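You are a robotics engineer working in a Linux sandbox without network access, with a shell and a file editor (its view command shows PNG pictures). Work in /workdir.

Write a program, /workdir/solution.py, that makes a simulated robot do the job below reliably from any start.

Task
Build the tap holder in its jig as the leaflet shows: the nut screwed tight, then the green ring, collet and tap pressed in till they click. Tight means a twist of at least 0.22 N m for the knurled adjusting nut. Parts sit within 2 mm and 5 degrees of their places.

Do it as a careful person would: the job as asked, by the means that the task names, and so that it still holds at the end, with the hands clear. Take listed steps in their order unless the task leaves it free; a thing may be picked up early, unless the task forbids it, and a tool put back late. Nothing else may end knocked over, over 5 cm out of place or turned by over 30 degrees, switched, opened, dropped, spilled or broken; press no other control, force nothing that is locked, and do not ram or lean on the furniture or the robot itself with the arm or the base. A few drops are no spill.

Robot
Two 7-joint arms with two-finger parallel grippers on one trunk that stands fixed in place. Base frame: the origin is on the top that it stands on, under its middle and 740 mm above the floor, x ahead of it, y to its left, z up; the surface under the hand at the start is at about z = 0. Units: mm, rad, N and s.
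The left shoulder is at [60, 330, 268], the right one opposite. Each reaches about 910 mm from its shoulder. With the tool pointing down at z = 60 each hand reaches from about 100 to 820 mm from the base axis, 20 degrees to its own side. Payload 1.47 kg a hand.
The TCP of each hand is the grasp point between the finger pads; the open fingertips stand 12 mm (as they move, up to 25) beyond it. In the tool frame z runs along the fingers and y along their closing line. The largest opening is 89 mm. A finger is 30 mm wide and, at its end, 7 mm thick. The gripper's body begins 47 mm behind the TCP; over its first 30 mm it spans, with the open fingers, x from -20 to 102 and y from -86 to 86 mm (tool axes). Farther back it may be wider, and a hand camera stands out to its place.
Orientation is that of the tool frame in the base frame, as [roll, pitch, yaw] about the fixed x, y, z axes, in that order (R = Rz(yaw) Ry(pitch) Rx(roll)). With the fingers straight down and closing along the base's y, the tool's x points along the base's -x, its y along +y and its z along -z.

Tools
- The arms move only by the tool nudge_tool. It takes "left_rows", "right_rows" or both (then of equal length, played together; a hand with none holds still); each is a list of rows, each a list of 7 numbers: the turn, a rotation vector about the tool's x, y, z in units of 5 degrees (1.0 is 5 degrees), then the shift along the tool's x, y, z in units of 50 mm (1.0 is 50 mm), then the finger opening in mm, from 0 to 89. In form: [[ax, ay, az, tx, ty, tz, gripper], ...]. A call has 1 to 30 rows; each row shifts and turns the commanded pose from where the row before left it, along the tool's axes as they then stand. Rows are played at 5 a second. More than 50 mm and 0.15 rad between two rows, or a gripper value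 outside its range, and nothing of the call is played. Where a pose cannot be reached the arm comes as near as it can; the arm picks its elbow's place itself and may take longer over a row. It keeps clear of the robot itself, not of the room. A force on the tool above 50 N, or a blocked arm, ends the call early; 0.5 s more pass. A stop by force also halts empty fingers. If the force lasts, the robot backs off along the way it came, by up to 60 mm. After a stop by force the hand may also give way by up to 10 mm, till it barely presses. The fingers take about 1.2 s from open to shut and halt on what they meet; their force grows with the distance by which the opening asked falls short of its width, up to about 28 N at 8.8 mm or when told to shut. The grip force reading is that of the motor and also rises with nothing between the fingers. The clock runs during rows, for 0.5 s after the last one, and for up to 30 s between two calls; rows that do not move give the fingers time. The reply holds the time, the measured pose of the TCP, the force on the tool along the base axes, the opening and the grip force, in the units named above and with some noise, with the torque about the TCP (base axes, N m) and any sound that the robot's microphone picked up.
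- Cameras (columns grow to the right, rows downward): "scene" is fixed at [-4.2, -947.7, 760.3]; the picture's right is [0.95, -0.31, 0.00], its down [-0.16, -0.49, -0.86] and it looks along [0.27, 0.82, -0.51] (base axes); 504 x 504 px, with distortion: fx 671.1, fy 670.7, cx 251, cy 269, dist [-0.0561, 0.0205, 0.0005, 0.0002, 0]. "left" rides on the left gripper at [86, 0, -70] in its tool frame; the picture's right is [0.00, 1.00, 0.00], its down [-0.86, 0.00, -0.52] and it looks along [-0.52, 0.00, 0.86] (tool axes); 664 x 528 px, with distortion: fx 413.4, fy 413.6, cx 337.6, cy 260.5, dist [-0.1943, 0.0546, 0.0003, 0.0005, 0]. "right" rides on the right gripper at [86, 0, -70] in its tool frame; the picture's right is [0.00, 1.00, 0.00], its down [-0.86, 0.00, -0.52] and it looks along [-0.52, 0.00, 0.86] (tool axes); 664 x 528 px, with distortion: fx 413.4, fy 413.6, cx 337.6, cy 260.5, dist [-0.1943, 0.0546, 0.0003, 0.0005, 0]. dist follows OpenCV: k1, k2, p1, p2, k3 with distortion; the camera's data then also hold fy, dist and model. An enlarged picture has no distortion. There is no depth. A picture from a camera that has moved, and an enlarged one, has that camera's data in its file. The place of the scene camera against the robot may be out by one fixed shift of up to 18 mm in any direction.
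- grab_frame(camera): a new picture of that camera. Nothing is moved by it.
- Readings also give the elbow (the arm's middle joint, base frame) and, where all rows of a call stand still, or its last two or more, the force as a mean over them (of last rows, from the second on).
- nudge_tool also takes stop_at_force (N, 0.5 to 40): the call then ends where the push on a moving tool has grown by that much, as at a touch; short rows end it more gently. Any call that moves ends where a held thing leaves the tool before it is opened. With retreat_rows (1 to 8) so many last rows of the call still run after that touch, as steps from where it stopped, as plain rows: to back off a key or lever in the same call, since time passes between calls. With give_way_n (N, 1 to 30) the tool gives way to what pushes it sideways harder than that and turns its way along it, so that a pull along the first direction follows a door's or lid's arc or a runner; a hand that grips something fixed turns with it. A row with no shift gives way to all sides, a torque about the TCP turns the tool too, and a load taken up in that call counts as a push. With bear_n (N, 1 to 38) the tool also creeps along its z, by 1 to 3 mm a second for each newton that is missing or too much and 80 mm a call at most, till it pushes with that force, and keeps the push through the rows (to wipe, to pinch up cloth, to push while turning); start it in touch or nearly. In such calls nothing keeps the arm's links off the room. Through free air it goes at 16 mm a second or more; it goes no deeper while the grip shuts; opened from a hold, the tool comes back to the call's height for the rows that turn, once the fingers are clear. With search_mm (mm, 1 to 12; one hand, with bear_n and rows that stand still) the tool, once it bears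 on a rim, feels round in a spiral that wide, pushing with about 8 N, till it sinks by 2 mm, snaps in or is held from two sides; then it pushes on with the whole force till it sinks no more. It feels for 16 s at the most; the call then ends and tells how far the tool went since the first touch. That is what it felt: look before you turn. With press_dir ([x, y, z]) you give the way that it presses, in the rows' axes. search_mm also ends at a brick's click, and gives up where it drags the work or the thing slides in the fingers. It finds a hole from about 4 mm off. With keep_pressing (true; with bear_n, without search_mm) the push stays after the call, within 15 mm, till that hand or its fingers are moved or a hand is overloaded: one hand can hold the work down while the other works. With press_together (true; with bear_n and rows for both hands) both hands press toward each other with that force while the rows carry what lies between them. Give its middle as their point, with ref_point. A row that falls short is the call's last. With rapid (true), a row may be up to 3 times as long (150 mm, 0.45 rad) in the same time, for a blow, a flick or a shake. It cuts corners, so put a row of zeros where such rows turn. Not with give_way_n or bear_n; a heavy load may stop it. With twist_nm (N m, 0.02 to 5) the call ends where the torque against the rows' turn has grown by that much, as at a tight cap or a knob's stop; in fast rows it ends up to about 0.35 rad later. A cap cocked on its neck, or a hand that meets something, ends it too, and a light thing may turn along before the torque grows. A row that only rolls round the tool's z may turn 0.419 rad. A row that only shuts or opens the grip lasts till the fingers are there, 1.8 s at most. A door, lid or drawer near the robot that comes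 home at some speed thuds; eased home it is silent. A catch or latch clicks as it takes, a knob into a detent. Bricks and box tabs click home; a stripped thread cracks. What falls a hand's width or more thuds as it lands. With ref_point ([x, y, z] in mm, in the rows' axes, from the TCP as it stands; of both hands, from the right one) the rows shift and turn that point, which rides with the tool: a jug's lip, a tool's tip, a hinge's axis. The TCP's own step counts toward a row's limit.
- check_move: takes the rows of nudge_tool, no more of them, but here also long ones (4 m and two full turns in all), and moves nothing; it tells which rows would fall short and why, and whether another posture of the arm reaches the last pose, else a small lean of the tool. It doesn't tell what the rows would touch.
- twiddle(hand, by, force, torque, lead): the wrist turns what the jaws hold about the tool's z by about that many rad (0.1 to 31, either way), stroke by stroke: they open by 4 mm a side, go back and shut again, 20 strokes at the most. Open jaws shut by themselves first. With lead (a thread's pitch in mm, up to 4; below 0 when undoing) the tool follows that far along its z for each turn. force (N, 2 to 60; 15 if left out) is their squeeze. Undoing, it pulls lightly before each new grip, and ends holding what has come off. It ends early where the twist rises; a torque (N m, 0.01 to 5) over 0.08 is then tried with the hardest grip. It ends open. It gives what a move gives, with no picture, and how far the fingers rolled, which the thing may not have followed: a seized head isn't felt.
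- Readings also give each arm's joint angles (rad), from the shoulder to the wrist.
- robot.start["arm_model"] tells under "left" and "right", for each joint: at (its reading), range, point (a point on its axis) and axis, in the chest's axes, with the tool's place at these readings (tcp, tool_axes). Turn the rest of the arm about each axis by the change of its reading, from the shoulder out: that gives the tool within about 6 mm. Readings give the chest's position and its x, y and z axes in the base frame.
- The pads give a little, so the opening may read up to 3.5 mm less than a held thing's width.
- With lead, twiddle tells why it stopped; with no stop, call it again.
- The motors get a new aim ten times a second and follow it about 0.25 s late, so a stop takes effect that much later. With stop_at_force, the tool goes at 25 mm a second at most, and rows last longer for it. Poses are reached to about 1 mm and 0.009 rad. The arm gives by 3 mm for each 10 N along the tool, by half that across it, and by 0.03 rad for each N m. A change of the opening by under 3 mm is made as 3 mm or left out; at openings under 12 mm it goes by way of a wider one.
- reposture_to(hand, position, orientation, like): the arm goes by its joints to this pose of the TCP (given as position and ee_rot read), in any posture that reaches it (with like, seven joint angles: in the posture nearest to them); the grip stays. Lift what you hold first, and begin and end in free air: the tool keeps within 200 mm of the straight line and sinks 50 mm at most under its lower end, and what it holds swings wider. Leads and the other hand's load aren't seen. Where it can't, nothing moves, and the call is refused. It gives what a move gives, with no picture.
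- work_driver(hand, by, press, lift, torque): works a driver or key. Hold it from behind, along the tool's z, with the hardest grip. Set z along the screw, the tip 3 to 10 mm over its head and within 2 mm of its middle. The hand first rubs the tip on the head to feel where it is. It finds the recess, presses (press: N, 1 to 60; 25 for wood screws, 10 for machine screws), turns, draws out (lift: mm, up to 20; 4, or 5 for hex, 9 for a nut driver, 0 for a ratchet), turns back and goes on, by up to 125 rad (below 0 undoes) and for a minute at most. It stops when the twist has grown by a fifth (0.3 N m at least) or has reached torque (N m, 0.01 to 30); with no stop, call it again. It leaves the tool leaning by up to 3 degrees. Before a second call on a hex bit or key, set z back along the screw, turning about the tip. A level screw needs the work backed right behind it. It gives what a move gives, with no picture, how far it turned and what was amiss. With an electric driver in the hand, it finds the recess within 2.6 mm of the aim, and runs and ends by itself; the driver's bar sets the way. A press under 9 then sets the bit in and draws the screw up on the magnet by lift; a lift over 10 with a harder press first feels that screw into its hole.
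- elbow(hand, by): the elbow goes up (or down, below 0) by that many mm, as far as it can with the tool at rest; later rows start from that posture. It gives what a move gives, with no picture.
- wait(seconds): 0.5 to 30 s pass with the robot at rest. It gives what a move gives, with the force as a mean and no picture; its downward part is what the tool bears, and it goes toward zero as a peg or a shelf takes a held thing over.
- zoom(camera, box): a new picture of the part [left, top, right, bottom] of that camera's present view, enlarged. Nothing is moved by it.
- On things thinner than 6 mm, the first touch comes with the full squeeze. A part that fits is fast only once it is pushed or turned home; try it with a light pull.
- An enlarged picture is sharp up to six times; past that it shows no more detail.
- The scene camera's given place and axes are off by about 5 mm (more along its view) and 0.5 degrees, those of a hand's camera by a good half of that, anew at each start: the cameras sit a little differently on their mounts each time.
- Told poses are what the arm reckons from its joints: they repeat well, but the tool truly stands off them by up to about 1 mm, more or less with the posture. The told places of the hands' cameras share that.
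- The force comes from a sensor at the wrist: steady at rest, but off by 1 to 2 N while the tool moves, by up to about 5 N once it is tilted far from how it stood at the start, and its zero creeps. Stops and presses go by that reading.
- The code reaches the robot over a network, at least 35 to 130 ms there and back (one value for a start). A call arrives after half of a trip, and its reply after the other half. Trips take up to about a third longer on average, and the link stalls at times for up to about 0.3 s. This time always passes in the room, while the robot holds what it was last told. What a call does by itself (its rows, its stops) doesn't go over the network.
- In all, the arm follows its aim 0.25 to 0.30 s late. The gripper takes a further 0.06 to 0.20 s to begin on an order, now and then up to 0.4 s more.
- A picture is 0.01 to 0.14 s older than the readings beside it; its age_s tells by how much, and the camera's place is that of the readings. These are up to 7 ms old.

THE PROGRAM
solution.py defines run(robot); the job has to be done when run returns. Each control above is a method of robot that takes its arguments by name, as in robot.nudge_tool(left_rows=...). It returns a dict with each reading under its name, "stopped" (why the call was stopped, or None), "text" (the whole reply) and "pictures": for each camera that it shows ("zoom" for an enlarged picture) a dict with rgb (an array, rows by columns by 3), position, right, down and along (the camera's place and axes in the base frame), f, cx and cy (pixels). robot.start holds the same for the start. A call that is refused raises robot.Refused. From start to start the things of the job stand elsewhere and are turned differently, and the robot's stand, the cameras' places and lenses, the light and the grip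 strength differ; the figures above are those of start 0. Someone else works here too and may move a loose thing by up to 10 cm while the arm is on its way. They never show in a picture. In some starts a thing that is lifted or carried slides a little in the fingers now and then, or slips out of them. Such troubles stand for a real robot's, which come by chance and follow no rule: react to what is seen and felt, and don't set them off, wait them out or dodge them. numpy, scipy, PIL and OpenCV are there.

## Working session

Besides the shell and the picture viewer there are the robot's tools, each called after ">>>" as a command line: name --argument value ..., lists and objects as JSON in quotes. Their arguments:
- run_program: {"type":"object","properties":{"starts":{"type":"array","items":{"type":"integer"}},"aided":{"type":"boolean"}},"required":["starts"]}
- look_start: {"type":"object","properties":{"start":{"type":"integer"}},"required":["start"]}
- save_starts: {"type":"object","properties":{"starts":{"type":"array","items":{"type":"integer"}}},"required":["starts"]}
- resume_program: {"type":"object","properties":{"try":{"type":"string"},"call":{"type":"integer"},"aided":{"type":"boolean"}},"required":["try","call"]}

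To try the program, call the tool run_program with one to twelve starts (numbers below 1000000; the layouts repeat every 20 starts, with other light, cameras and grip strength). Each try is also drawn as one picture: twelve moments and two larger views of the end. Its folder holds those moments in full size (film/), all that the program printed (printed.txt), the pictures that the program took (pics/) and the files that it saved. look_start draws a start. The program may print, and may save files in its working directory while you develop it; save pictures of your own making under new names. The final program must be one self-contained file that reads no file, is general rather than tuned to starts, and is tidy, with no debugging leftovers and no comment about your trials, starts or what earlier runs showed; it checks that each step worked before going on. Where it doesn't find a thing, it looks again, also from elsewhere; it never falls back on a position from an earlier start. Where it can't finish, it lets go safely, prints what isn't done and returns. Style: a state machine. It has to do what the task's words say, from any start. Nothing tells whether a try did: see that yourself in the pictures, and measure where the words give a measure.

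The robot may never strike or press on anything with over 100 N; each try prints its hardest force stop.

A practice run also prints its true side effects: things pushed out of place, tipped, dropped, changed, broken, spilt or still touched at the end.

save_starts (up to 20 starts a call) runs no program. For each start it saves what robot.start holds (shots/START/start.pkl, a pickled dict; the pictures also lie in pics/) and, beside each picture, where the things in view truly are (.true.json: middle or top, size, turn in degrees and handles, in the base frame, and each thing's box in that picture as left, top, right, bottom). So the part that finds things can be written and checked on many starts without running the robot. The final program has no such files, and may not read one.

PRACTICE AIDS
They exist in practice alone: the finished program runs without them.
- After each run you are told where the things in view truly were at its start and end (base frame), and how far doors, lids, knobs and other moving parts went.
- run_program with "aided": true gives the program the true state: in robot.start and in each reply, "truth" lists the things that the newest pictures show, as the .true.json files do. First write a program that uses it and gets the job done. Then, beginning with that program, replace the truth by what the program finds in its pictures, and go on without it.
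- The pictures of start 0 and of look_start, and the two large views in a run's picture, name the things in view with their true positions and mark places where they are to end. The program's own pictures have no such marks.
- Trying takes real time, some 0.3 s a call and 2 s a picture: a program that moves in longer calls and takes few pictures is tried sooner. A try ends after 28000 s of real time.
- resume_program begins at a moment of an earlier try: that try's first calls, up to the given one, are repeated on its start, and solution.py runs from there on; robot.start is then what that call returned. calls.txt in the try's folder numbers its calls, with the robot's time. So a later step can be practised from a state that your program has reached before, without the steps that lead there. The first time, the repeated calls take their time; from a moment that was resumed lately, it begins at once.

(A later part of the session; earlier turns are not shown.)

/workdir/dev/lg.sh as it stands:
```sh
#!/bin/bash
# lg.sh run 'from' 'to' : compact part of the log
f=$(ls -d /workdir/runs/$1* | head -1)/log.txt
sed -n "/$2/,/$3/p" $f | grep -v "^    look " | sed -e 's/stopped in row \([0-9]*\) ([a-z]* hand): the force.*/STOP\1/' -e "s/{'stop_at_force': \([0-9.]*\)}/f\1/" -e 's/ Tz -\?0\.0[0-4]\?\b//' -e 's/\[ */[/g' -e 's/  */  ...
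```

>>> run_program --starts '[60,61,62,65,66,67,68,69,70,71,72,73]' --aided true

```text
start 60: the simulator could not run this start; take another

start 61: the program ran to its end; ended at 1276 s after 651 calls; force stops 0; side effects: none; picture: runs/025_start61/film.png
truly, at the start (base frame, mm): friction disc middle [329.0, 234.0, 22.0], turned -79.0 degrees; pressure plate middle [327.0, -231.0, 23.0], turned -89.0 degrees; wave spring middle [343.0, 159.0, 23.0], turned -79.0 degrees; wave spring middle [328.0, -307.0, 23.0], turned -89.0 degrees; slip washer middle [358.0, 85.0, 22.0], turned -79.0 degrees; knurled adjusting nut middle [326.0, -156.0, 26.0], turned -89.0 degrees; size ring middle [352.0, -403.0, 5.0], turned -80.0 degrees; tap collet middle [204.0, -352.0, 11.0], turned 116.0 degrees; machine tap middle [404.0, -306.0, 53.0], turned -89.0 degrees; leaflet middle [616.0, -5.0, 133.0], turned -90.0 degrees; fittings board middle [365.0, -231.0, 16.0], turned -89.0 degrees; ring board middle [306.0, 152.0, 13.0], turned -79.0 degrees; tap box middle [670.0, -470.0, 11.0], turned -86.0 degrees; tap box middle [715.0, -480.0, 11.0], turned -93.0 degrees
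truly, at the end (base frame, mm): holder body middle [350.0, -50.0, 63.0], turned -89.0 degrees; drive ring middle [351.0, -50.0, 61.0], turned -50.0 degrees; pressure plate middle [350.0, -49.0, 72.0], turned -60.0 degrees; wave spring middle [351.0, -49.0, 77.0], turned -50.0 degrees; wave spring middle [350.0, -49.0, 82.0], turned -116.0 degrees; slip washer middle [350.0, -49.0, 86.0], turned -106.0 degrees; knurled adjusting nut middle [350.0, -50.0, 94.0], turned -79.0 degrees; size ring middle [350.0, -50.0, 106.0], turned -52.0 degrees; tap collet middle [350.0, -50.0, 109.0], turned 96.0 degrees; machine tap middle [350.0, -50.0, 140.0], turned -71.0 degrees
the adjusting nut didn't go in
the green ring seems to have moved
the green ring isn't where it seemed to be
the collet didn't go in
the tap holder is built

start 62: the simulator could not run this start; take another

start 65: the program ran to its end; ended at 751 s after 426 calls; force stops 0; side effects: none; picture: runs/025_start65/film.png
truly, at the start (base frame, mm): holder body middle [211.0, -32.0, 48.0], turned 33.0 degrees; friction disc middle [280.0, 229.0, 22.0], turned -102.0 degrees; drive ring middle [190.0, 171.0, 25.0], turned -102.0 degrees; friction disc middle [206.0, 245.0, 22.0], turned -102.0 degrees; pressure plate middle [193.0, -218.0, 23.0], turned -99.0 degrees; wave spring middle [264.0, 155.0, 23.0], turned -102.0 degrees; wave spring middle [181.0, -293.0, 23.0], turned -99.0 degrees; slip washer middle [249.0, 81.0, 22.0], turned -102.0 degrees; knurled adjusting nut middle [206.0, -143.0, 26.0], turned -99.0 degrees; size ring middle [405.0, -223.0, 5.0], turned -168.0 degrees; tap collet middle [365.0, -365.0, 11.0], turned -18.0 degrees; machine tap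 middle [256.0, -305.0, 53.0], turned -99.0 degrees; leaflet middle [494.0, 230.0, 133.0], turned -83.0 degrees; ring board middle [227.0, 163.0, 13.0], turned -102.0 degrees; fittings board middle [231.0, -224.0, 16.0], turned -99.0 degrees
truly, at the end (base frame, mm): holder body middle [350.0, 0.0, 63.0], turned 90.0 degrees; friction disc middle [351.0, 0.0, 55.0], turned -63.0 degrees; drive ring middle [351.0, 0.0, 62.0], turned -130.0 degrees; pressure plate middle [351.0, 0.0, 73.0], turned -101.0 degrees; wave spring middle [351.0, 0.0, 78.0], turned -130.0 degrees; wave spring middle [181.0, -293.0, 23.0], turned -99.0 degrees; slip washer middle [249.0, 81.0, 22.0], turned -102.0 degrees; knurled adjusting nut middle [206.0, -143.0, 26.0], turned -99.0 degrees; size ring middle [405.0, -223.0, 5.0], turned -168.0 degrees; machine tap middle [256.0, -305.0, 53.0], turned -99.0 degrees; fittings board middle [231.0, -224.0, 16.0], turned -99.0 degrees
the friction disc didn't go in
the fingers missed the wave spring
grasp: the arm fell short
find: no way to park the arm
find: no way to park the arm

start 66: the simulator could not run this start; take another

start 67: the program ran to its end; ended at 503 s after 229 calls; force stops 4, the hardest at 79 N; side effects: none; picture: runs/025_start67/film.png
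truly, at the start (base frame, mm): holder body middle [486.0, 84.0, 22.0], turned -64.0 degrees; friction disc middle [248.0, 229.0, 22.0], turned -84.0 degrees; drive ring middle [180.0, 146.0, 25.0], turned -84.0 degrees; friction disc middle [172.0, 221.0, 22.0], turned -84.0 degrees; pressure plate middle [256.0, -233.0, 23.0], turned -100.0 degrees; wave spring middle [256.0, 154.0, 23.0], turned -84.0 degrees; wave spring middle [243.0, -308.0, 23.0], turned -100.0 degrees; slip washer middle [264.0, 78.0, 22.0], turned -84.0 degrees; knurled adjusting nut middle [270.0, -159.0, 26.0], turned -100.0 degrees; size ring middle [297.0, -58.0, 11.0], turned 45.0 degrees; tap collet middle [453.0, -193.0, 11.0], turned 106.0 degrees; machine tap middle [317.0, -322.0, 53.0], turned -100.0 degrees; fittings board middle [294.0, -240.0, 16.0], turned -100.0 degrees; ring board middle [218.0, 150.0, 13.0], turned -84.0 degrees; leaflet middle [633.0, 79.0, 133.0], turned -86.0 degrees; tap box middle [670.0, -420.0, 11.0], turned -86.0 degrees
truly, at the end (base frame, mm): holder body middle [350.0, 0.0, 63.0], turned -90.0 degrees; friction disc middle [350.0, 0.0, 55.0], turned -89.0 degrees; drive ring middle [180.0, 146.0, 25.0], turned -84.0 degrees; friction disc middle [172.0, 221.0, 22.0], turned -84.0 degrees; pressure plate middle [256.0, -233.0, 23.0], turned -100.0 degrees; wave spring middle [256.0, 154.0, 23.0], turned -84.0 degrees; wave spring middle [243.0, -308.0, 23.0], turned -100.0 degrees; slip washer middle [264.0, 78.0, 22.0], turned -84.0 degrees; knurled adjusting nut middle [270.0, -159.0, 26.0], turned -100.0 degrees; size ring middle [297.0, -58.0, 11.0], turned 45.0 degrees; tap collet middle [453.0, -193.0, 11.0], turned 106.0 degrees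; machine tap middle [317.0, -322.0, 53.0], turned -100.0 degrees; tap box middle [670.0, -420.0, 11.0], turned -86.0 degrees; tap box middle [715.0, -430.0, 11.0], turned -93.0 degrees
find: stopped (right hand): the force on the tool passed its limit at 79 N (the readings are from after the stop); the commanded pose is now the measured one
find: stopped (right hand): the force on the tool passed its limit at 73 N (the readings are from after the stop); the commanded pose is now the measured one
find: stopped (right hand): the force on the tool passed its limit at 61 N (the readings are from after the stop); the commanded pose is now the measured one
find: stopped (right hand): the force on the tool passed its limit at 66 N (the readings are from after the stop); the commanded pose is now the measured one

start 68: the program ran to its end; ended at 1274 s after 675 calls; force stops 0; side effects: none; picture: runs/025_start68/film.png
truly, at the start (base frame, mm): holder body middle [425.0, 207.0, 48.0], turned -4.0 degrees; friction disc middle [286.0, 269.0, 22.0], turned -73.0 degrees; drive ring middle [236.0, 174.0, 25.0], turned -73.0 degrees; friction disc middle [213.0, 247.0, 22.0], turned -73.0 degrees; pressure plate middle [264.0, -213.0, 23.0], turned -82.0 degrees; wave spring middle [308.0, 197.0, 23.0], turned -73.0 degrees; wave spring middle [274.0, -288.0, 23.0], turned -82.0 degrees; slip washer middle [331.0, 124.0, 22.0], turned -73.0 degrees; knurled adjusting nut middle [254.0, -137.0, 26.0], turned -82.0 degrees; size ring middle [446.0, -295.0, 5.0], turned -156.0 degrees; tap collet middle [211.0, 17.0, 11.0], turned -14.0 degrees; machine tap middle [350.0, -278.0, 53.0], turned -82.0 degrees; leaflet middle [590.0, 92.0, 133.0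], turned -92.0 degrees; ring board middle [272.0, 185.0, 13.0], turned -73.0 degrees; fittings board middle [302.0, -208.0, 16.0], turned -82.0 degrees
truly, at the end (base frame, mm): holder body middle [350.0, 0.0, 63.0], turned 90.0 degrees; friction disc middle [351.0, 0.0, 55.0], turned -44.0 degrees; drive ring middle [350.0, 0.0, 61.0], turned -101.0 degrees; friction disc middle [351.0, 0.0, 68.0], turned -45.0 degrees; pressure plate middle [351.0, 1.0, 72.0], turned -55.0 degrees; wave spring middle [351.0, 0.0, 77.0], turned -101.0 degrees; wave spring middle [351.0, 0.0, 82.0], turned -54.0 degrees; slip washer middle [350.0, 0.0, 86.0], turned -101.0 degrees; knurled adjusting nut middle [350.0, 0.0, 94.0], turned 26.0 degrees; size ring middle [350.0, 0.0, 106.0], turned -105.0 degrees; tap collet middle [350.0, 0.0, 109.0], turned 114.0 degrees; machine tap middle [350.0, 0.0, 140.0], turned -110.0 degrees
the adjusting nut didn't go in
the green ring didn't go in
the collet didn't go in
the collet didn't go in
the collet didn't go in
the tap holder is built

start 69: the program ran to its end; ended at 1178 s after 624 calls; force stops 0; side effects: none; picture: runs/025_start69/film.png
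truly, at the start (base frame, mm): holder body middle [479.0, 278.0, 48.0], turned -81.0 degrees; friction disc middle [330.0, 194.0, 22.0], turned -77.0 degrees; drive ring middle [273.0, 103.0, 25.0], turned -77.0 degrees; friction disc middle [256.0, 177.0, 22.0], turned -77.0 degrees; pressure plate middle [229.0, -316.0, 23.0], turned -95.0 degrees; wave spring middle [347.0, 120.0, 23.0], turned -77.0 degrees; wave spring middle [222.0, -392.0, 23.0], turned -95.0 degrees; slip washer middle [365.0, 46.0, 22.0], turned -77.0 degrees; knurled adjusting nut middle [235.0, -241.0, 26.0], turned -95.0 degrees; size ring middle [218.0, -153.0, 5.0], turned -131.0 degrees; tap collet middle [437.0, -416.0, 11.0], turned 178.0 degrees; machine tap middle [298.0, -399.0, 53.0], turned -95.0 degrees; ring board middle [310.0, 112.0, 13.0], turned -77.0 degrees; leaflet middle [573.0, 12.0, 133.0], turned -92.0 degrees; fittings board middle [266.0, -320.0, 16.0], turned -95.0 degrees
truly, at the end (base frame, mm): holder body middle [350.0, -100.0, 63.0], turned -90.0 degrees; friction disc middle [351.0, -100.0, 68.0], turned -106.0 degrees; drive ring middle [351.0, -100.0, 61.0], turned -106.0 degrees; friction disc middle [351.0, -100.0, 55.0], turned -49.0 degrees; pressure plate middle [351.0, -100.0, 72.0], turned -67.0 degrees; wave spring middle [351.0, -100.0, 77.0], turned -49.0 degrees; wave spring middle [350.0, -100.0, 82.0], turned -98.0 degrees; slip washer middle [350.0, -101.0, 86.0], turned -50.0 degrees; knurled adjusting nut middle [350.0, -100.0, 94.0], turned -109.0 degrees; size ring middle [350.0, -100.0, 106.0], turned -158.0 degrees; tap collet middle [350.0, -100.0, 109.0], turned -29.0 degrees; machine tap middle [350.0, -100.0, 140.0],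 turned -67.0 degrees
the tap holder is built

start 70: the simulator could not run this start; take another

start 71: the program did not end by itself; ended at 79 s after 42 calls; force stops 0; side effects: none; picture: runs/025_start71/film.png
truly, at the start (base frame, mm): holder body middle [366.0, 76.0, 48.0], turned -14.0 degrees; friction disc middle [400.0, 321.0, 22.0], turned -98.0 degrees; drive ring middle [314.0, 256.0, 25.0], turned -98.0 degrees; friction disc middle [324.0, 331.0, 22.0], turned -98.0 degrees; pressure plate middle [194.0, -188.0, 23.0], turned -69.0 degrees; wave spring middle [389.0, 245.0, 23.0], turned -98.0 degrees; wave spring middle [221.0, -259.0, 23.0], turned -69.0 degrees; slip washer middle [379.0, 170.0, 22.0], turned -98.0 degrees; knurled adjusting nut middle [167.0, -117.0, 26.0], turned -69.0 degrees; size ring middle [461.0, -112.0, 5.0], turned 70.0 degrees; tap collet middle [455.0, -53.0, 11.0], turned -105.0 degrees; machine tap middle [292.0, -233.0, 53.0], turned -69.0 degrees; ring board middle [352.0, 251.0, 13.0], turned -98.0 degrees; fittings board middle [229.0, -175.0, 16.0], turned -69.0 degrees; leaflet middle [648.0, 65.0, 133.0], turned -81.0 degrees; tap box middle [670.0, -420.0, 11.0], turned -86.0 degrees
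truly, at the end (base frame, mm): holder body middle [366.0, 76.0, 48.0], turned -14.0 degrees; friction disc middle [400.0, 321.0, 22.0], turned -98.0 degrees; drive ring middle [314.0, 256.0, 25.0], turned -98.0 degrees; friction disc middle [324.0, 331.0, 22.0], turned -98.0 degrees; pressure plate middle [194.0, -188.0, 23.0], turned -69.0 degrees; wave spring middle [389.0, 245.0, 23.0], turned -98.0 degrees; wave spring middle [221.0, -259.0, 23.0], turned -69.0 degrees; slip washer middle [379.0, 170.0, 22.0], turned -98.0 degrees; knurled adjusting nut middle [167.0, -117.0, 26.0], turned -69.0 degrees; size ring middle [461.0, -112.0, 5.0], turned 70.0 degrees; tap collet middle [455.0, -53.0, 11.0], turned -105.0 degrees; machine tap middle [292.0, -233.0, 53.0], turned -69.0 degrees; fittings board middle [229.0, -175.0, 16.0], turned -69.0 degrees; ring board middle [352.0, 251.0, 13.0], turned -98.0 degrees; leaflet middle [648.0, 65.0, 133.0], turned -81.0 degrees

start 72: the program ran to its end; ended at 1343 s after 618 calls; force stops 0; side effects: none; picture: runs/025_start72/film.png
truly, at the start (base frame, mm): holder body middle [234.0, -136.0, 48.0], turned -149.0 degrees; friction disc middle [232.0, 185.0, 22.0], turned -78.0 degrees; drive ring middle [173.0, 96.0, 25.0], turned -78.0 degrees; friction disc middle [158.0, 170.0, 22.0], turned -78.0 degrees; pressure plate middle [440.0, -330.0, 23.0], turned -91.0 degrees; wave spring middle [247.0, 111.0, 23.0], turned -78.0 degrees; wave spring middle [438.0, -406.0, 23.0], turned -91.0 degrees; slip washer middle [263.0, 37.0, 22.0], turned -78.0 degrees; knurled adjusting nut middle [441.0, -254.0, 26.0], turned -91.0 degrees; size ring middle [338.0, -234.0, 5.0], turned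 -132.0 degrees; tap collet middle [350.0, -151.0, 20.0], turned -91.0 degrees; machine tap middle [514.0, -407.0, 53.0], turned -91.0 degrees; leaflet middle [567.0, 67.0, 133.0], turned -106.0 degrees; fittings board middle [478.0, -330.0, 16.0], turned -91.0 degrees; ring board middle [210.0, 103.0, 13.0], turned -78.0 degrees
truly, at the end (base frame, mm): holder body middle [350.0, -100.0, 63.0], turned -89.0 degrees; friction disc middle [350.0, -100.0, 55.0], turned -49.0 degrees; drive ring middle [351.0, -100.0, 61.0], turned -50.0 degrees; friction disc middle [351.0, -100.0, 68.0], turned -50.0 degrees; pressure plate middle [350.0, -100.0, 72.0], turned -63.0 degrees; wave spring middle [350.0, -100.0, 77.0], turned -108.0 degrees; wave spring middle [351.0, -100.0, 82.0], turned -119.0 degrees; slip washer middle [351.0, -100.0, 86.0], turned -108.0 degrees; knurled adjusting nut middle [350.0, -100.0, 94.0], turned -77.0 degrees; size ring middle [350.0, -100.0, 106.0], turned -161.0 degrees; tap collet middle [350.0, -151.0, 20.0], turned -91.0 degrees; fittings board middle [478.0, -330.0, 16.0], turned -91.0 degrees; leaflet middle [567.0, 67.0, 133.0], turned -106.0 degrees; ring board middle [210.0, 103.0, 13.0], turned -78.0 degrees
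the drive ring seems to have moved
the drive ring seems to have moved
the drive ring seems to have moved

start 73: the program ran to its end; ended at 1209 s after 617 calls; force stops 0; side effects: none; picture: runs/025_start73/film.png
truly, at the start (base frame, mm): holder body middle [151.0, 111.0, 48.0], turned 1.0 degrees; friction disc middle [419.0, 219.0, 22.0], turned -96.0 degrees; drive ring middle [336.0, 151.0, 25.0], turned -96.0 degrees; friction disc middle [343.0, 227.0, 22.0], turned -96.0 degrees; pressure plate middle [207.0, -209.0, 23.0], turned -63.0 degrees; wave spring middle [411.0, 144.0, 23.0], turned -96.0 degrees; wave spring middle [241.0, -277.0, 23.0], turned -63.0 degrees; slip washer middle [404.0, 68.0, 22.0], turned -96.0 degrees; knurled adjusting nut middle [172.0, -141.0, 26.0], turned -63.0 degrees; size ring middle [219.0, -75.0, 15.0], turned -37.0 degrees; tap collet middle [206.0, -369.0, 11.0], turned -153.0 degrees; machine tap middle [309.0, -242.0, 53.0], turned -63.0 degrees; leaflet middle [585.0, -55.0, 133.0], turned -93.0 degrees; ring board middle [373.0, 147.0, 13.0], turned -96.0 degrees; fittings board middle [240.0, -192.0, 16.0], turned -63.0 degrees
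truly, at the end (base frame, mm): holder body middle [350.0, -50.0, 63.0], turned 91.0 degrees; friction disc middle [350.0, -50.0, 68.0], turned -123.0 degrees; drive ring middle [351.0, -50.0, 61.0], turned -70.0 degrees; friction disc middle [350.0, -50.0, 55.0], turned -124.0 degrees; pressure plate middle [350.0, -49.0, 72.0], turned -37.0 degrees; wave spring middle [351.0, -50.0, 77.0], turned -67.0 degrees; slip washer middle [350.0, -50.0, 86.0], turned -124.0 degrees; knurled adjusting nut middle [350.0, -50.0, 94.0], turned -84.0 degrees; size ring middle [350.0, -50.0, 106.0], turned -6.0 degrees; tap collet middle [135.0, -383.0, 11.0], turned -81.0 degrees; machine tap middle [309.0, -242.0, 53.0], turned -63.0 degrees; fittings board middle [240.0, -192.0, 16.0], turned -63.0 degrees
the collet seems to have moved
the collet isn't where it seemed to be
```

```bash
cd /workdir; ls runs | grep 025; for s in 60 62 66 70 71; do echo "## $s"; ls runs/025_start$s 2>/dev/null | tr '\n' ' '; tail -3 runs/025_start$s/log.txt 2>/dev/null | cut -c1-200; tail -3 runs/025_start$s/printed.txt 2>/dev/null; done; dmesg 2>/dev/null | tail -3
```

```text
025_start60
025_start61
025_start62
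025_start65
025_start66
025_start67
025_start68
025_start69
025_start70
025_start71
025_start72
025_start73
## 60
log.txt pics printed.txt solution.py     #62 112s l repos n0 [337.9  99.7 200.5] r[ 0.1  0.  -0.1] w88.8 F [-0.1 -0.4  0.4] Tz -0.01 q7 -2.5   
    #64 114s l nudge n3 [337.9  99.8 116. ] r[ 0.2  0.  -0.1] w88.8 F [ 0.1 -0.3  0.5] Tz 0.0 q7 -2.5   
    look 15 left
## 62
log.txt pics printed.txt solution.py     #39 66s r repos n0 [ 299.3 -120.1  200. ] r[ 0.2  0.1 89.8] w88.7 F [0.  0.  0.1] Tz 0.01 q7 2.3   
    #41 69s r nudge n3 [ 298.9 -119.5  116. ] r[ 0.2  0.1 89.9] w88.7 F [ 0.3 -0.1 -0.3] Tz 0.0 q7 2.3   
    look 10 right
## 66
log.txt pics printed.txt solution.py     #39 56s r repos n0 [354.6  -5.6 199.5] r[ -0.2  -0.1 120.1] w88.8 F [0.4 0.2 0.5] Tz 0.0 q7 1.8   
    #41 58s r nudge n3 [353.8  -4.4 115.9] r[  0.2   0.  120.2] w88.8 F [0.6 0.  0.5] Tz 0.0 q7 1.9   
    look 10 right
## 70
log.txt pics printed.txt solution.py     #39 72s r repos n0 [351.8 -12.  199.9] r[ -0.2   0.1 120.1] w88.9 F [0.1 0.  0.3] Tz 0.0 q7 1.8   
    #41 74s r nudge n3 [351.2 -12.  115.6] r[ -0.2   0.1 120.2] w88.9 F [0.1 0.3 0.5] Tz -0.01 q7 1.9   
    look 10 right
## 71
calls.txt film film.png log.txt pics printed.txt solution.py     #39 77s r repos n0 [360.1  -5.6 200.3] r[  0.2  -0.2 149.8] w88.9 F [-0.1  0.1  0.2] Tz 0.01 q7 1.3   
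    #41 79s r nudge n3 [360.   -5.3 115. ] r[  0.3  -0.2 149.9] w88.9 F [-0.3 -0.3 -0.5] Tz 0.0 q7 1.4   
    look 10 right
```

```bash
cd /workdir; grep -n "^==" runs/025_start67/log.txt | tail -12; N=60 dev/lg.sh 025_start67 '== FIND drive' 'zzzz'
```

```text
212:== FIND friction disc call 174 clock 407 tries 1 real 1077 cpu 107
224:== GRASP friction disc call 185 clock 422 tries 1 real 1095 cpu 108
237:== INSERT friction disc call 197 clock 443 tries 1 real 1122 cpu 112
250:== CHECK friction disc call 207 clock 463 tries 1 real 1167 cpu 112
258:== FIND drive ring call 213 clock 477 tries 1 real 1184 cpu 112
268:== RECOVER drive ring call 223 clock 493 tries 2 real 1200 cpu 113
271:== FIND drive ring call 224 clock 495 tries 3 real 1202 cpu 113
274:== RECOVER drive ring call 225 clock 497 tries 4 real 1204 cpu 113
276:== FIND drive ring call 226 clock 498 tries 5 real 1206 cpu 113
279:== RECOVER drive ring call 227 clock 500 tries 6 real 1208 cpu 113
282:== FIND drive ring call 228 clock 501 tries 7 real 1209 cpu 113
285:== RECOVER drive ring call 229 clock 503 tries 8 real 1211 cpu 113
== FIND drive ring call 213 clock 477 tries 1 real 1184 cpu 112
 #214 l n2 [350.3 -0. 200.4] r[0.1 0.1 -171.7] w29.6 F [-0.1 0.5 -0.3] 
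 #215 l repos n0 [147.9 680.3 399.5] r[0.4 0. -134.9] w29.6 F [-0.3 0.5 0. ] 
 #217 l n1 [149.6 679.7 399.3] r[0.2 0. -135. ] w29.6 F [0.2 0.8 -0.4] 
 #218 r repos n0 [675.7 -408.4 201.2] r[-0.1 0.2 -60.1] w88.7 F [-0.2 -0.4 -0.4] 
 #220 r n2 [675.8 -407.2 156.5] r[0. 0. -60.1] w88.7 F [-0.4 -0.6 -0.2] 
 #222 r n2 [675.4 -407.4 200.5] r[0.1 -0.1 -60.1] w88.7 F [-0.2 -0.4 -0.5] 
 #223 r repos n0 [693.6 -384.4 198.3] r[3.3 0. -96.8] w88.7 F [-5.8 2.9 -1.6] Tz 0.32 stopped (right hand): the force on the tool passed its limit stops so far: 1, the hardest
 !! find: stopped (right hand): the force on the tool passed its limit at 79 N (the readings are from after the stop); the commanded pose is now the measured one
== RECOVER drive ring call 223 clock 493 tries 2 real 1200 cpu 113
 #224 r n4 [692.7 -389.7 228.2] r[2.2 0.2 -97.5] w87.6 F [-5.9 -0.5 -3.7] stops so far: 1, the hardest at 79 N
 OFF [-0.9 -5.3 -1.8] q [-0.15 0.56 0.08 1.28 -0.04 1.26 -1.51] "ight joints allow a turn about the tool's z of: [4.887, -1.745]\nchest position: [-0.0, -0.0, 268.1]\nchest ax
== FIND drive ring call 224 clock 495 tries 3 real 1202 cpu 113
 #225 r repos n0 [694.6 -403.5 211.6] r[4.1 -0.1 -90. ] w88.7 F [-1.2 -0.4 -0.5] stopped (right hand): the force on the tool passed its limit stops so far: 2, the hardest at 7
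 !! find: stopped (right hand): the force on the tool passed its limit at 73 N (the readings are from after the stop); the commanded pose is now the measured one
== RECOVER drive ring call 225 clock 497 tries 4 real 1204 cpu 113
 #226 r n2 [693.9 -403.3 228.9] r[3.4 0. -90. ] w88.7 F [-1.3 -0.5 0. ] stops so far: 2, the hardest at 79 N
== FIND drive ring call 226 clock 498 tries 5 real 1206 cpu 113
 #227 r repos n0 [694.9 -403.4 209.9] r[4.5 -0.3 -90.2] w88.7 F [0.1 -0.5 -1.4] stopped (right hand): the force on the tool passed its limit stops so far: 3, the hardest at 79
 !! find: stopped (right hand): the force on the tool passed its limit at 61 N (the readings are from after the stop); the commanded pose is now the measured one
== RECOVER drive ring call 227 clock 500 tries 6 real 1208 cpu 113
 #228 r n3 [694.2 -403.1 232.5] r[3.9 -0.2 -90.2] w88.7 F [-0.1 -0.2 -0.4] stops so far: 3, the hardest at 79 N
 OFF [-0.7 0.3 2.5] q [-0.09 0.54 -0.03 1.31 0.02 1.23 -1.7 ] 
== FIND drive ring call 228 clock 501 tries 7 real 1209 cpu 113
 #229 r repos n0 [696.5 -404.1 229. ] r[5.3 -0.3 -90.2] w88.7 F [-2.2 -1.2 1.7] Tz -0.08 stopped (right hand): the force on the tool passed its limit stops so far: 4, the hard
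 !! find: stopped (right hand): the force on the tool passed its limit at 66 N (the readings are from after the stop); the commanded pose is now the measured one
== RECOVER drive ring call 229 clock 503 tries 8 real 1211 cpu 113
mounts [(array([-0.1 , 0.44, 1.64]), array([-0.17, -0.17, -0.36])), (array([5.5 , -1.15, -0.77]), array([0.09, -0.04, -0.06]))]
```

View /workdir/runs/025_start67/film.png

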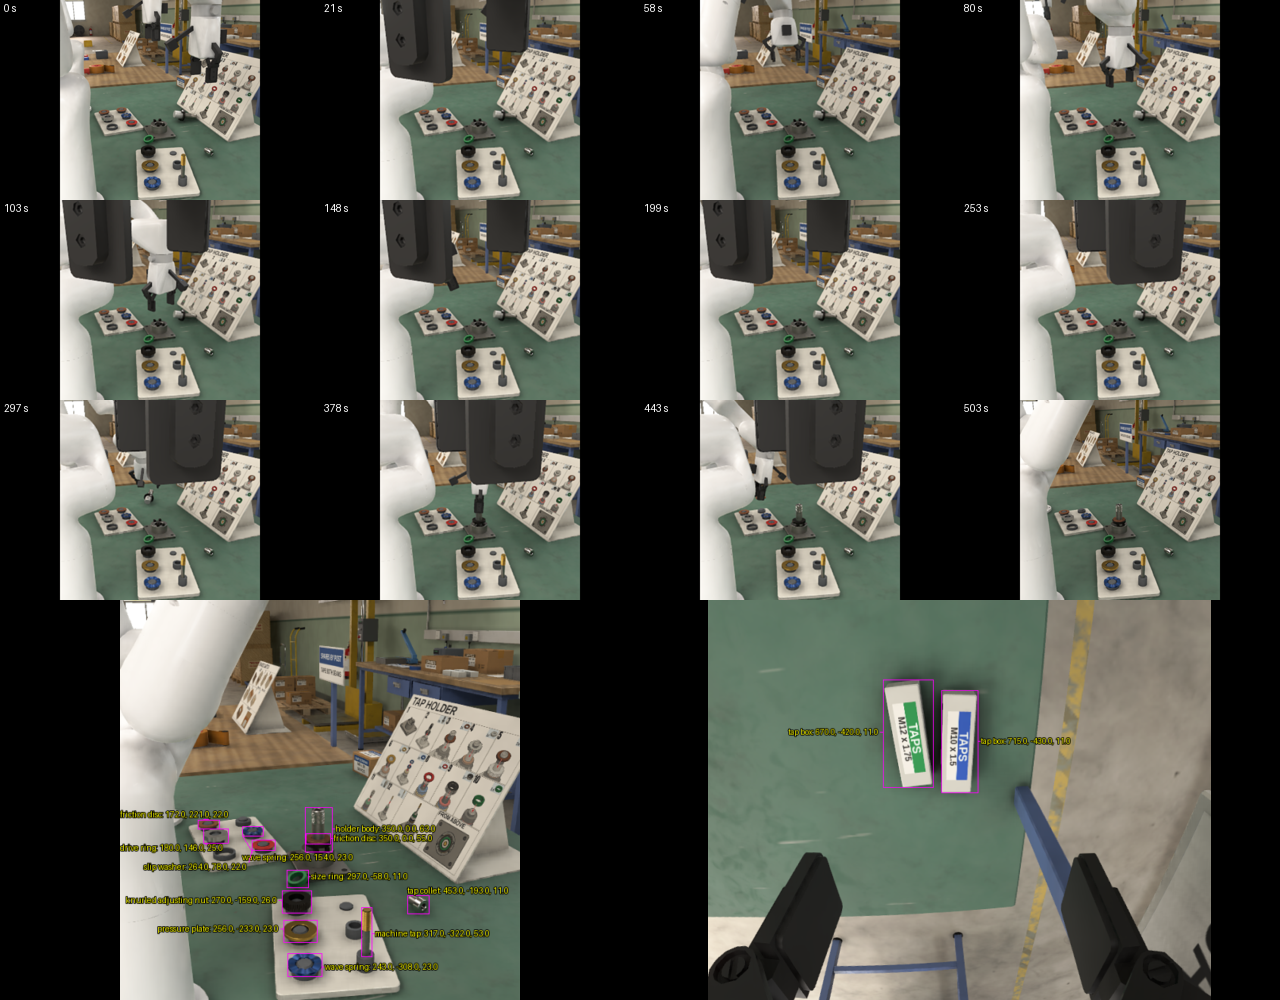

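```bash
cd /workdir; grep -E "^==|spot|take_stock|!!|ax\[.*yaw" runs/025_start67/log.txt | head -40 | cut -c1-220; ls shots 2>/dev/null | head -30; ls runs/025_start67/film
```

```text
== SURVEY holder body call 0 clock 0 tries 1 real 0 cpu 1
        size791 [  0.   0. 350.] ax[0. 0. 1.] (0.00 0.00) yaw 0.0
        size420 [631.7  81.2 133.3] ax[0. 0. 1.] (0.81 0.78) yaw -86.1
        size120 [345.3   1.7  23. ] ax[0. 0. 1.] (0.74 0.91) yaw -0.2
        size230 [213.  152.1  12.5] ax[0. 0. 1.] (0.80 0.85) yaw -84.1
        size230 [ 289.9 -237.1   15.8] ax[0. 0. 1.] (0.84 0.86) yaw -100.6 t16.6
== CALIBRATE holder body call 21 clock 38 tries 1 real 107 cpu 18
        size791 [  0.   0. 350.] ax[0. 0. 1.] (0.00 0.00) yaw 0.0
        size420 [634.5  79.1 133.3] ax[0. 0. 1.] (0.81 0.78) yaw -85.6
        size120 [350.1  -0.1  23. ] ax[0. 0. 1.] (0.00 0.00) yaw -0.1
        size230 [218.2 148.5  12.5] ax[0. 0. 1.] (0.60 0.71) yaw -83.9
        size230 [ 294.4 -240.1   15.8] ax[0. 0. 1.] (0.70 0.79) yaw -100.3 t0.4
== TAKE_STOCK holder body call 65 clock 155 tries 1 real 734 cpu 66
    spot holder body None t5.7
    spot green ring green ring [296.4 -57.4   8.6] ax[-0.33 -0.13  0.93] (0.82 0.97) t3.1
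    spot collet collet [447.1  87.9  15.9] ax[ 0.3  -0.3   0.91] (0.00 0.00) t5.0
    take_stock drive ring [179.5 145.2  23.8] ax[-0.04  0.02  1.  ] (0.56 1.00); collet [447.1  87.9  15.9] ax[ 0.3  -0.3   0.91] (0.00 0.00) t14.2
== SURVEY holder body call 65 clock 155 tries 2 real 760 cpu 80
        size791 [  0.   0. 350.] ax[0. 0. 1.] (0.00 0.00) yaw 0.0
        size420 [633.2  78.  133.3] ax[0. 0. 1.] (0.84 0.77) yaw -85.5
        size120 [350.1  -0.1  23. ] ax[0. 0. 1.] (0.00 0.00) yaw -0.1
        size230 [220.7 150.6  12.5] ax[0. 0. 1.] (0.54 0.78) yaw -84.0
        size230 [ 293.8 -241.    15.8] ax[0. 0. 1.] (0.72 0.77) yaw -100.1 t0.8
== TAKE_STOCK holder body call 79 clock 215 tries 2 real 813 cpu 82
    spot holder body holder body [487.1  84.8  18.8] ax[ 0.97 -0.04 -0.23] (0.61 0.72) t3.2
    spot green ring green ring [297.8 -58.8  14.2] ax[-0.35 -0.13  0.93] (0.82 0.96) t2.6
    spot friction disc friction disc [701.9 514.8  21.8] ax[-0.15  0.97  0.18] (0.69 0.69) t2.5
    spot drive ring drive ring [ 694.7 -440.4   20.9] ax[ 0.86 -0.04  0.5 ] (0.80 0.91) t3.9
    spot collet collet [ 721.9 -387.9   16.7] ax[-0.86  0.04 -0.52] (0.55 0.93) t3.9
    take_stock collet [ 721.9 -387.9   16.7] ax[-0.86  0.04 -0.52] (0.55 0.93) t16.4
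== FIND holder body call 79 clock 215 tries 3 real 832 cpu 98
== GRASP holder body call 91 clock 255 tries 3 real 867 cpu 100
== SET_DOWN holder body call 103 clock 279 tries 3 real 890 cpu 101
== FIND holder body call 112 clock 295 tries 4 real 920 cpu 102
== GRASP holder body call 123 clock 309 tries 4 real 936 cpu 104
== INSERT holder body call 135 clock 331 tries 4 real 958 cpu 104
== KEY holder body call 146 clock 353 tries 4 real 997 cpu 107
== CHECK holder body call 168 clock 397 tries 4 real 1065 cpu 107
  !! the holder body is home (+0.5 mm)
== FIND friction disc call 174 clock 407 tries 1 real 1077 cpu 107
0
1
10
11
12
13
14
15
16
17
18
19
2
3
4
5
6
7
8
9
00_0s.png
01_21s.png
02_58s.png
03_80s.png
04_103s.png
05_148s.png
06_199s.png
07_253s.png
08_297s.png
09_378s.png
10_443s.png
11_503s.png
```

```bash
cd /workdir; grep -n "^== FIND wave" runs/025_start65/log.txt; L=$(grep -n "^== FIND wave" runs/025_start65/log.txt | sed -n 2p | cut -d: -f1); tail -n +$L runs/025_start65/log.txt | grep -v "^    look" | sed -e 's/  */ /g' | cut -c1-330 | head -70
```

```text
334:== FIND wave spring call 283 clock 559 tries 1 real 1432 cpu 101
381:== FIND wave spring call 323 clock 632 tries 1 real 1549 cpu 106
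429:== FIND wave spring call 352 clock 677 tries 3 real 1600 cpu 110
511:== FIND wave spring call 393 clock 722 tries 4 real 1647 cpu 111
540:== FIND wave spring call 406 clock 736 tries 6 real 1663 cpu 111
569:== FIND wave spring call 419 clock 751 tries 8 real 1679 cpu 112
== FIND wave spring call 323 clock 632 tries 1 real 1549 cpu 106
 #324 633s l nudge n2 [350.8 -0. 199.6] r[ -0.2 -0.3 101.9] w29.5 F [0. 0.3 0. ] Tz -0.01 q7 -0.5 
 #325 636s l repos n0 [149.7 679.5 399.8] r[ 0.3 0. -135.2] w29.5 F [-0.1 0.4 0.3] Tz -0.01 q7 -0.4 
 #326 638s r nudge n1 [ 150. -680.1 399.5] r[ -0. -0. 135.] w88.8 F [ 0.4 -0.2 0. ] Tz 0.0 q7 -0.4 
 #327 640s r repos n0 [ 237. -259.6 199.6] r[ 0. -12.1 -150. ] w88.8 F [0.1 0. 0. ] Tz 0.0 q7 -0.2 
 #329 642s r nudge n2 [ 237.6 -259.8 146.5] r[ -0.1 -12.1 -150. ] w88.8 F [ 0.2 -0.3 0.1] Tz -0.01 q7 -0.2 
 #331 644s r nudge n2 [ 237.2 -260.2 199.7] r[ -0.1 -11.9 -150. ] w88.8 F [ 0.3 -0.3 -0.3] Tz -0.01 q7 -0.2 
 #332 646s r repos n0 [ 237.8 -325. 199.6] r[ -0.2 -12. 149.7] w88.8 F [ 0.1 -0.6 0. ] Tz 0.0 q7 0.4 
 #334 647s r nudge n2 [ 237.8 -325.2 146.7] r[ -0.1 -12.1 149.9] w88.8 F [ 0.1 -0.4 0. ] Tz 0.01 q7 0.4 
 fit wave spring [ 180.9 -292.7 22.3] ax[ 0.01 -0. 1. ] (0.88 0.94) moved [ 0.01 -0.01 -0.01]
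 make_out wave spring [ 180.9 -292.7 22.3] ax[ 0.01 -0. 1. ] (0.88 0.94) t0.8
== GRASP wave spring call 335 clock 647 tries 1 real 1567 cpu 108
 grasp [ 180.9 -292.7 42. ] r[ 0. 0. -170.] lean 0 hold [ 0. 0. 21.8] open 58 t1.0
 #336 651s r nudge n2 [ 236.9 -325. 200.2] r[ -0.2 -11.8 149.9] w88.8 F [ 0.1 -0.3 0. ] Tz 0.0 q7 0.4 
 REFUSED reposture_to it found no way there; nothing moved
 OFF [ 56. -32.3 0.2] q [-0.12 -0.93 0.02 2.81 0.1 1.45 0.4 ] "ight_elbow: [-142.2, -305.0, 485.9]\nright joints allow a turn about the tool's z of: [2.618, -4.887]\nchest position: [-0.0, -0.0, 267.9]\nchest axes: [[1.0, 0.0, 0.0], [0.0, 1.0, 0.0], [0.0, 0.0, 1.0]]"
 #337 652s r nudge n2 [ 237.5 -325.2 269.5] r[ -0.1 -11.9 149.9] w88.8 F [ 0.2 -0.6 0. ] Tz 0.0 q7 0.4 
 REFUSED reposture_to it found no way there; nothing moved
 OFF [ 56.6 -32.5 -0.5] q [-0.12 -0.92 0.01 2.61 0.1 1.65 0.41] "ight_elbow: [-139.9, -304.9, 487.0]\nright joints allow a turn about the tool's z of: [3.491, -5.236]\nchest position: [-0.0, -0.0, 267.9]\nchest axes: [[1.0, 0.0, 0.0], [0.0, 1.0, 0.0], [0.0, 0.0, 1.0]]"
 #338 654s r nudge n2 [ 237. -325.6 340.3] r[ -0.2 -11.9 149.9] w88.8 F [ 0.3 -0.3 0.1] Tz 0.01 q7 0.4 
 REFUSED reposture_to it found no way there; nothing moved
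 OFF [ 56.1 -32.9 0.3] q [-0.12 -0.87 0.01 2.38 0.09 1.82 0.43] "ight_elbow: [-128.8, -306.8, 497.1]\nright joints allow a turn about the tool's z of: [4.887, -6.109]\nchest position: [-0.0, -0.0, 267.9]\nchest axes: [[1.0, 0.0, 0.0], [0.0, 1.0, 0.0], [0.0, 0.0, 1.0]]"
 #339 656s r nudge n2 [ 237.2 -325.5 420.3] r[ -0.2 -11.8 149.9] w88.8 F [ 0.3 -0.7 0. ] Tz -0.01 q7 0.4 
 #340 658s r repos n0 [ 181.1 -292.6 420.2] r[ -0.2 0.1 -170. ] w88.8 F [ 0.6 -0.3 0.6] Tz 0.0 q7 0.6 
 check: right hand would fall short: row 1 (row 1: the arm would meet the robot's body; short by 55.0 mm and 0.0 rad; another posture of the arm reaches the last pose)
 grasp [ 180.9 -292.7 42. ] r[ 0. 0. -130.] lean 0 hold [ 0. 0. 21.8] open 58 t0.7
 REFUSED reposture_to it found no way there; nothing moved
 OFF [ 0.2 0.1 220.2] q [ 0.86 -1.1 -0.15 2.21 -0.15 2.03 0.55] "right hand would fall short: row 1 (row 1: the arm would meet the robot's body; short by 55.0 mm and 0.0 rad; another posture of the arm reaches the last pose)"
 REFUSED reposture_to it found no way there; nothing moved
 OFF [ 0.2 0.1 150.2] q [ 0.86 -1.1 -0.15 2.21 -0.15 2.03 0.55] "right hand would fall short: row 1 (row 1: the arm would meet the robot's body; short by 55.0 mm and 0.0 rad; another posture of the arm reaches the last pose)"
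 #342 665s r repos n0 [ 180.8 -292.5 339.9] r[ -0.2 0.2 -130.2] w88.8 F [ 0.3 -0.3 0.3] Tz 0.01 q7 1.9 
 #344 668s r nudge n7 [ 180.7 -292.5 88.6] r[ -0.2 0.1 -130.1] w88.8 F [ 0.5 -0.5 0. ] Tz 0.01 q7 2.3 
 #346 670s r nudge n1 [ 180.8 -292.5 89. ] r[ -0.1 0.2 -130.1] w57.6 F [ 0.3 -0.5 0.1] Tz 0.01 q7 2.3 
 fit wave spring [ 180.4 -292.7 22. ] ax[0.01 0.01 1. ] (0.89 0.97) moved [-0.47 -0.04 -0.36]
 #348 672s r nudge n3 [ 180.3 -292.2 57.9] r[ -0.1 0.2 -130.1] w57.6 F [ 0.3 -0.3 0.1] Tz 0.02 q7 2.3 
 #349 674s r nudge n3 [ 180.2 -292.1 58. ] r[ -0.1 0.2 -130.1] w57.6 F [ 0.4 -0.1 0.3] Tz 0.02 q7 2.3 {'stop_at_force': 6.0} 
 OFF [-0.2 0.6 11.3] q [-0.08 -0.32 0.27 2.92 -2.96 -0.53 2.3 ] "'s body; short by 3.0 mm and 0.0 rad)\nright joints allow a turn about the tool's z of: [0.0, -0.349]\nchest position: [-0.0, -0.0, 267.9]\nchest axes: [[1.0, 0.0, 0.0], [0.0, 1.0, 0.0], [0.0, 0.0, 1.0]]"
 !! the fingers missed the wave spring
 #350 675s r nudge n1 [ 180.2 -292.1 58. ] r[ -0.1 0.2 -130.1] w57.6 F [ 0.3 -0.1 0.3] Tz 0.02 q7 2.3 
 #351 676s r nudge n4 [ 180.2 -292.1 58. ] r[ -0.1 0.2 -130.1] w57.6 F [ 0.5 -0.2 0.3] Tz 0.02 q7 2.3 
 OFF [ 0. 0. -46.4] q [-0.08 -0.32 0.27 2.92 -2.96 -0.53 2.3 ] "s body; short by 12.0 mm and 0.0 rad)\nright joints allow a turn about the tool's z of: [0.0, -0.349]\nchest position: [-0.0, -0.0, 267.9]\nchest axes: [[1.0, 0.0, 0.0], [0.0, 1.0, 0.0], [0.0, 0.0, 1.0]]"
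 !! grasp: the arm fell short
== RECOVER wave spring call 351 clock 676 tries 2 real 1599 cpu 110
 #352 677s r nudge n6 [ 180.2 -292.1 58. ] r[ -0.1 0.2 -130.1] w57.6 F [ 0.4 -0.1 0.1] Tz 0.02 q7 2.3 
 OFF [ 0. 0. -60.] q [-0.08 -0.32 0.27 2.92 -2.96 -0.53 2.3 ] "s body; short by 10.0 mm and 0.0 rad)\nright joints allow a turn about the tool's z of: [0.0, -0.349]\nchest position: [-0.0, -0.0, 267.9]\nchest axes: [[1.0, 0.0, 0.0], [0.0, 1.0, 0.0], [0.0, 0.0, 1.0]]"
== FIND wave spring call 352 clock 677 tries 3 real 1600 cpu 110
 #353 678s r nudge n1 [ 180.2 -292.1 57.9] r[ -0.1 0.2 -130.1] w88.8 F [ 0.4 -0.2 -0.1] Tz 0.02 q7 2.3 
 #354 680s r nudge n4 [ 180.2 -292.1 57.9] r[ -0.1 0.2 -130.1] w88.8 F [ 0.4 -0.4 0. ] Tz 0.02 q7 2.3 
 OFF [ 0. 0. -142.1] q [-0.08 -0.32 0.27 2.92 -2.96 -0.53 2.3 ] "s body; short by 36.0 mm and 0.0 rad)\nright joints allow a turn about the tool's z of: [0.0, -0.175]\nchest position: [-0.0, -0.0, 267.9]\nchest axes: [[1.0, 0.0, 0.0], [0.0, 1.0, 0.0], [0.0, 0.0, 1.0]]"
 #355 681s r nudge n6 [ 180.2 -292.1 57.9] r[ -0.1 0.2 -130.1] w88.8 F [ 0.4 -0.1 0. ] Tz 0.02 q7 2.3 
 OFF [ 0. 0. -212.1] q [-0.08 -0.32 0.27 2.92 -2.96 -0.53 2.3 ] "s body; short by 35.0 mm and 0.0 rad)\nright joints allow a turn about the tool's z of: [0.0, -0.175]\nchest position: [-0.0, -0.0, 267.9]\nchest axes: [[1.0, 0.0, 0.0], [0.0, 1.0, 0.0], [0.0, 0.0, 1.0]]"
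 #356 682s r nudge n8 [ 180.2 -292.1 57.9] r[ -0.1 0.2 -130.1] w88.8 F [ 0.6 -0.1 0.2] Tz 0.02 q7 2.3 
 OFF [ 0. 0. -282.1] q [-0.08 -0.32 0.27 2.92 -2.96 -0.53 2.3 ] "s body; short by 35.0 mm and 0.0 rad)\nright joints allow a turn about the tool's z of: [0.0, -0.175]\nchest position: [-0.0, -0.0, 267.9]\nchest axes: [[1.0, 0.0, 0.0], [0.0, 1.0, 0.0], [0.0, 0.0, 1.0]]"
 #357 683s r nudge n10 [ 180.2 -292.1 57.9] r[ -0.1 0.2 -130.1] w88.8 F [ 0.4 -0.2 -0.1] Tz 0.02 q7 2.3 
 OFF [ 0. 0. -362.1] q [-0.08 -0.32 0.27 2.92 -2.96 -0.53 2.3 ] "s body; short by 36.0 mm and 0.0 rad)\nright joints allow a turn about the tool's z of: [0.0, -0.175]\nchest position: [-0.0, -0.0, 267.9]\nchest axes: [[1.0, 0.0, 0.0], [0.0, 1.0, 0.0], [0.0, 0.0, 1.0]]"
 #358 684s r nudge n4 [ 180.2 -292.1 57.9] r[ -0.1 0.2 -130.1] w88.8 F [ 0.5 -0.1 0. ] Tz 0.02 q7 2.3 
 OFF [ 0. 0. -142.1] q [-0.08 -0.32 0.27 2.92 -2.96 -0.53 2.3 ] "s body; short by 36.0 mm and 0.0 rad)\nright joints allow a turn about the tool's z of: [0.0, -0.175]\nchest position: [-0.0, -0.0, 267.9]\nchest axes: [[1.0, 0.0, 0.0], [0.0, 1.0, 0.0], [0.0, 0.0, 1.0]]"
 #359 685s r nudge n6 [ 180.2 -292.1 57.9] r[ -0.1 0.2 -130.1] w88.8 F [ 0.4 -0.3 0.3] Tz 0.02 q7 2.3 
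 OFF [ 0. 0. -212.1] q [-0.08 -0.32 0.27 2.92 -2.96 -0.53 2.3 ] "s body; short by 35.0 mm and 0.0 rad)\nright joints allow a turn about the tool's z of: [0.0, -0.175]\nchest position: [-0.0, -0.0, 267.9]\nchest axes: [[1.0, 0.0, 0.0], [0.0, 1.0, 0.0], [0.0, 0.0, 1.0]]"
 #360 686s r nudge n8 [ 180.2 -292.1 57.9] r[ -0.1 0.2 -130.1] w88.8 F [ 0.3 -0.1 0.1] Tz 0.02 q7 2.3 
 OFF [ 0. 0. -282.1] q [-0.08 -0.32 0.27 2.92 -2.96 -0.53 2.3 ] "s body; short by 35.0 mm and 0.0 rad)\nright joints allow a turn about the tool's z of: [0.0, -0.175]\nchest position: [-0.0, -0.0, 267.9]\nchest axes: [[1.0, 0.0, 0.0], [0.0, 1.0, 0.0], [0.0, 0.0, 1.0]]"
 #361 687s r nudge n10 [ 180.2 -292.1 57.9] r[ -0.1 0.2 -130.1] w88.8 F [ 0.6 -0.3 0. ] Tz 0.02 q7 2.3 
 OFF [ 0. 0. -362.1] q [-0.08 -0.32 0.27 2.92 -2.96 -0.53 2.3 ] "s body; short by 36.0 mm and 0.0 rad)\nright joints allow a turn about the tool's z of: [0.0, -0.175]\nchest position: [-0.0, -0.0, 267.9]\nchest axes: [[1.0, 0.0, 0.0], [0.0, 1.0, 0.0], [0.0, 0.0, 1.0]]"
 #362 688s r nudge n4 [ 180.2 -292.1 57.9] r[ -0.1 0.2 -130.1] w88.8 F [ 0.4 -0.2 0.3] Tz 0.02 q7 2.3 
 OFF [ 0. 0. -142.1] q [-0.08 -0.32 0.27 2.92 -2.96 -0.53 2.3 ] "s body; short by 36.0 mm and 0.0 rad)\nright joints allow a turn about the tool's z of: [0.0, -0.175]\nchest position: [-0.0, -0.0, 267.9]\nchest axes: [[1.0, 0.0, 0.0], [0.0, 1.0, 0.0], [0.0, 0.0, 1.0]]"
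 #363 689s r nudge n6 [ 180.2 -292.1 57.9] r[ -0.1 0.2 -130.1] w88.8 F [ 0.4 -0.1 0. ] Tz 0.02 q7 2.3 
 OFF [ 0. 0. -212.1] q [-0.08 -0.32 0.27 2.92 -2.96 -0.53 2.3 ] "s body; short by 35.0 mm and 0.0 rad)\nright joints allow a turn about the tool's z of: [0.0, -0.175]\nchest position: [-0.0, -0.0, 267.9]\nchest axes: [[1.0, 0.0, 0.0], [0.0, 1.0, 0.0], [0.0, 0.0, 1.0]]"
 #364 690s r nudge n8 [ 180.2 -292.1 57.9] r[ -0.1 0.2 -130.1] w88.8 F [ 0.5 -0.1 0.2] Tz 0.02 q7 2.3 
 OFF [ 0. 0. -282.1] q [-0.08 -0.32 0.27 2.92 -2.96 -0.53 2.3 ] "s body; short by 35.0 mm and 0.0 rad)\nright joints allow a turn about the tool's z of: [0.0, -0.175]\nchest position: [-0.0, -0.0, 267.9]\nchest axes: [[1.0, 0.0, 0.0], [0.0, 1.0, 0.0], [0.0, 0.0, 1.0]]"
 #365 691s r nudge n10 [ 180.2 -292.1 57.9] r[ -0.1 0.2 -130.1] w88.8 F [0.5 0. 0.1] Tz 0.02 q7 2.3 
```

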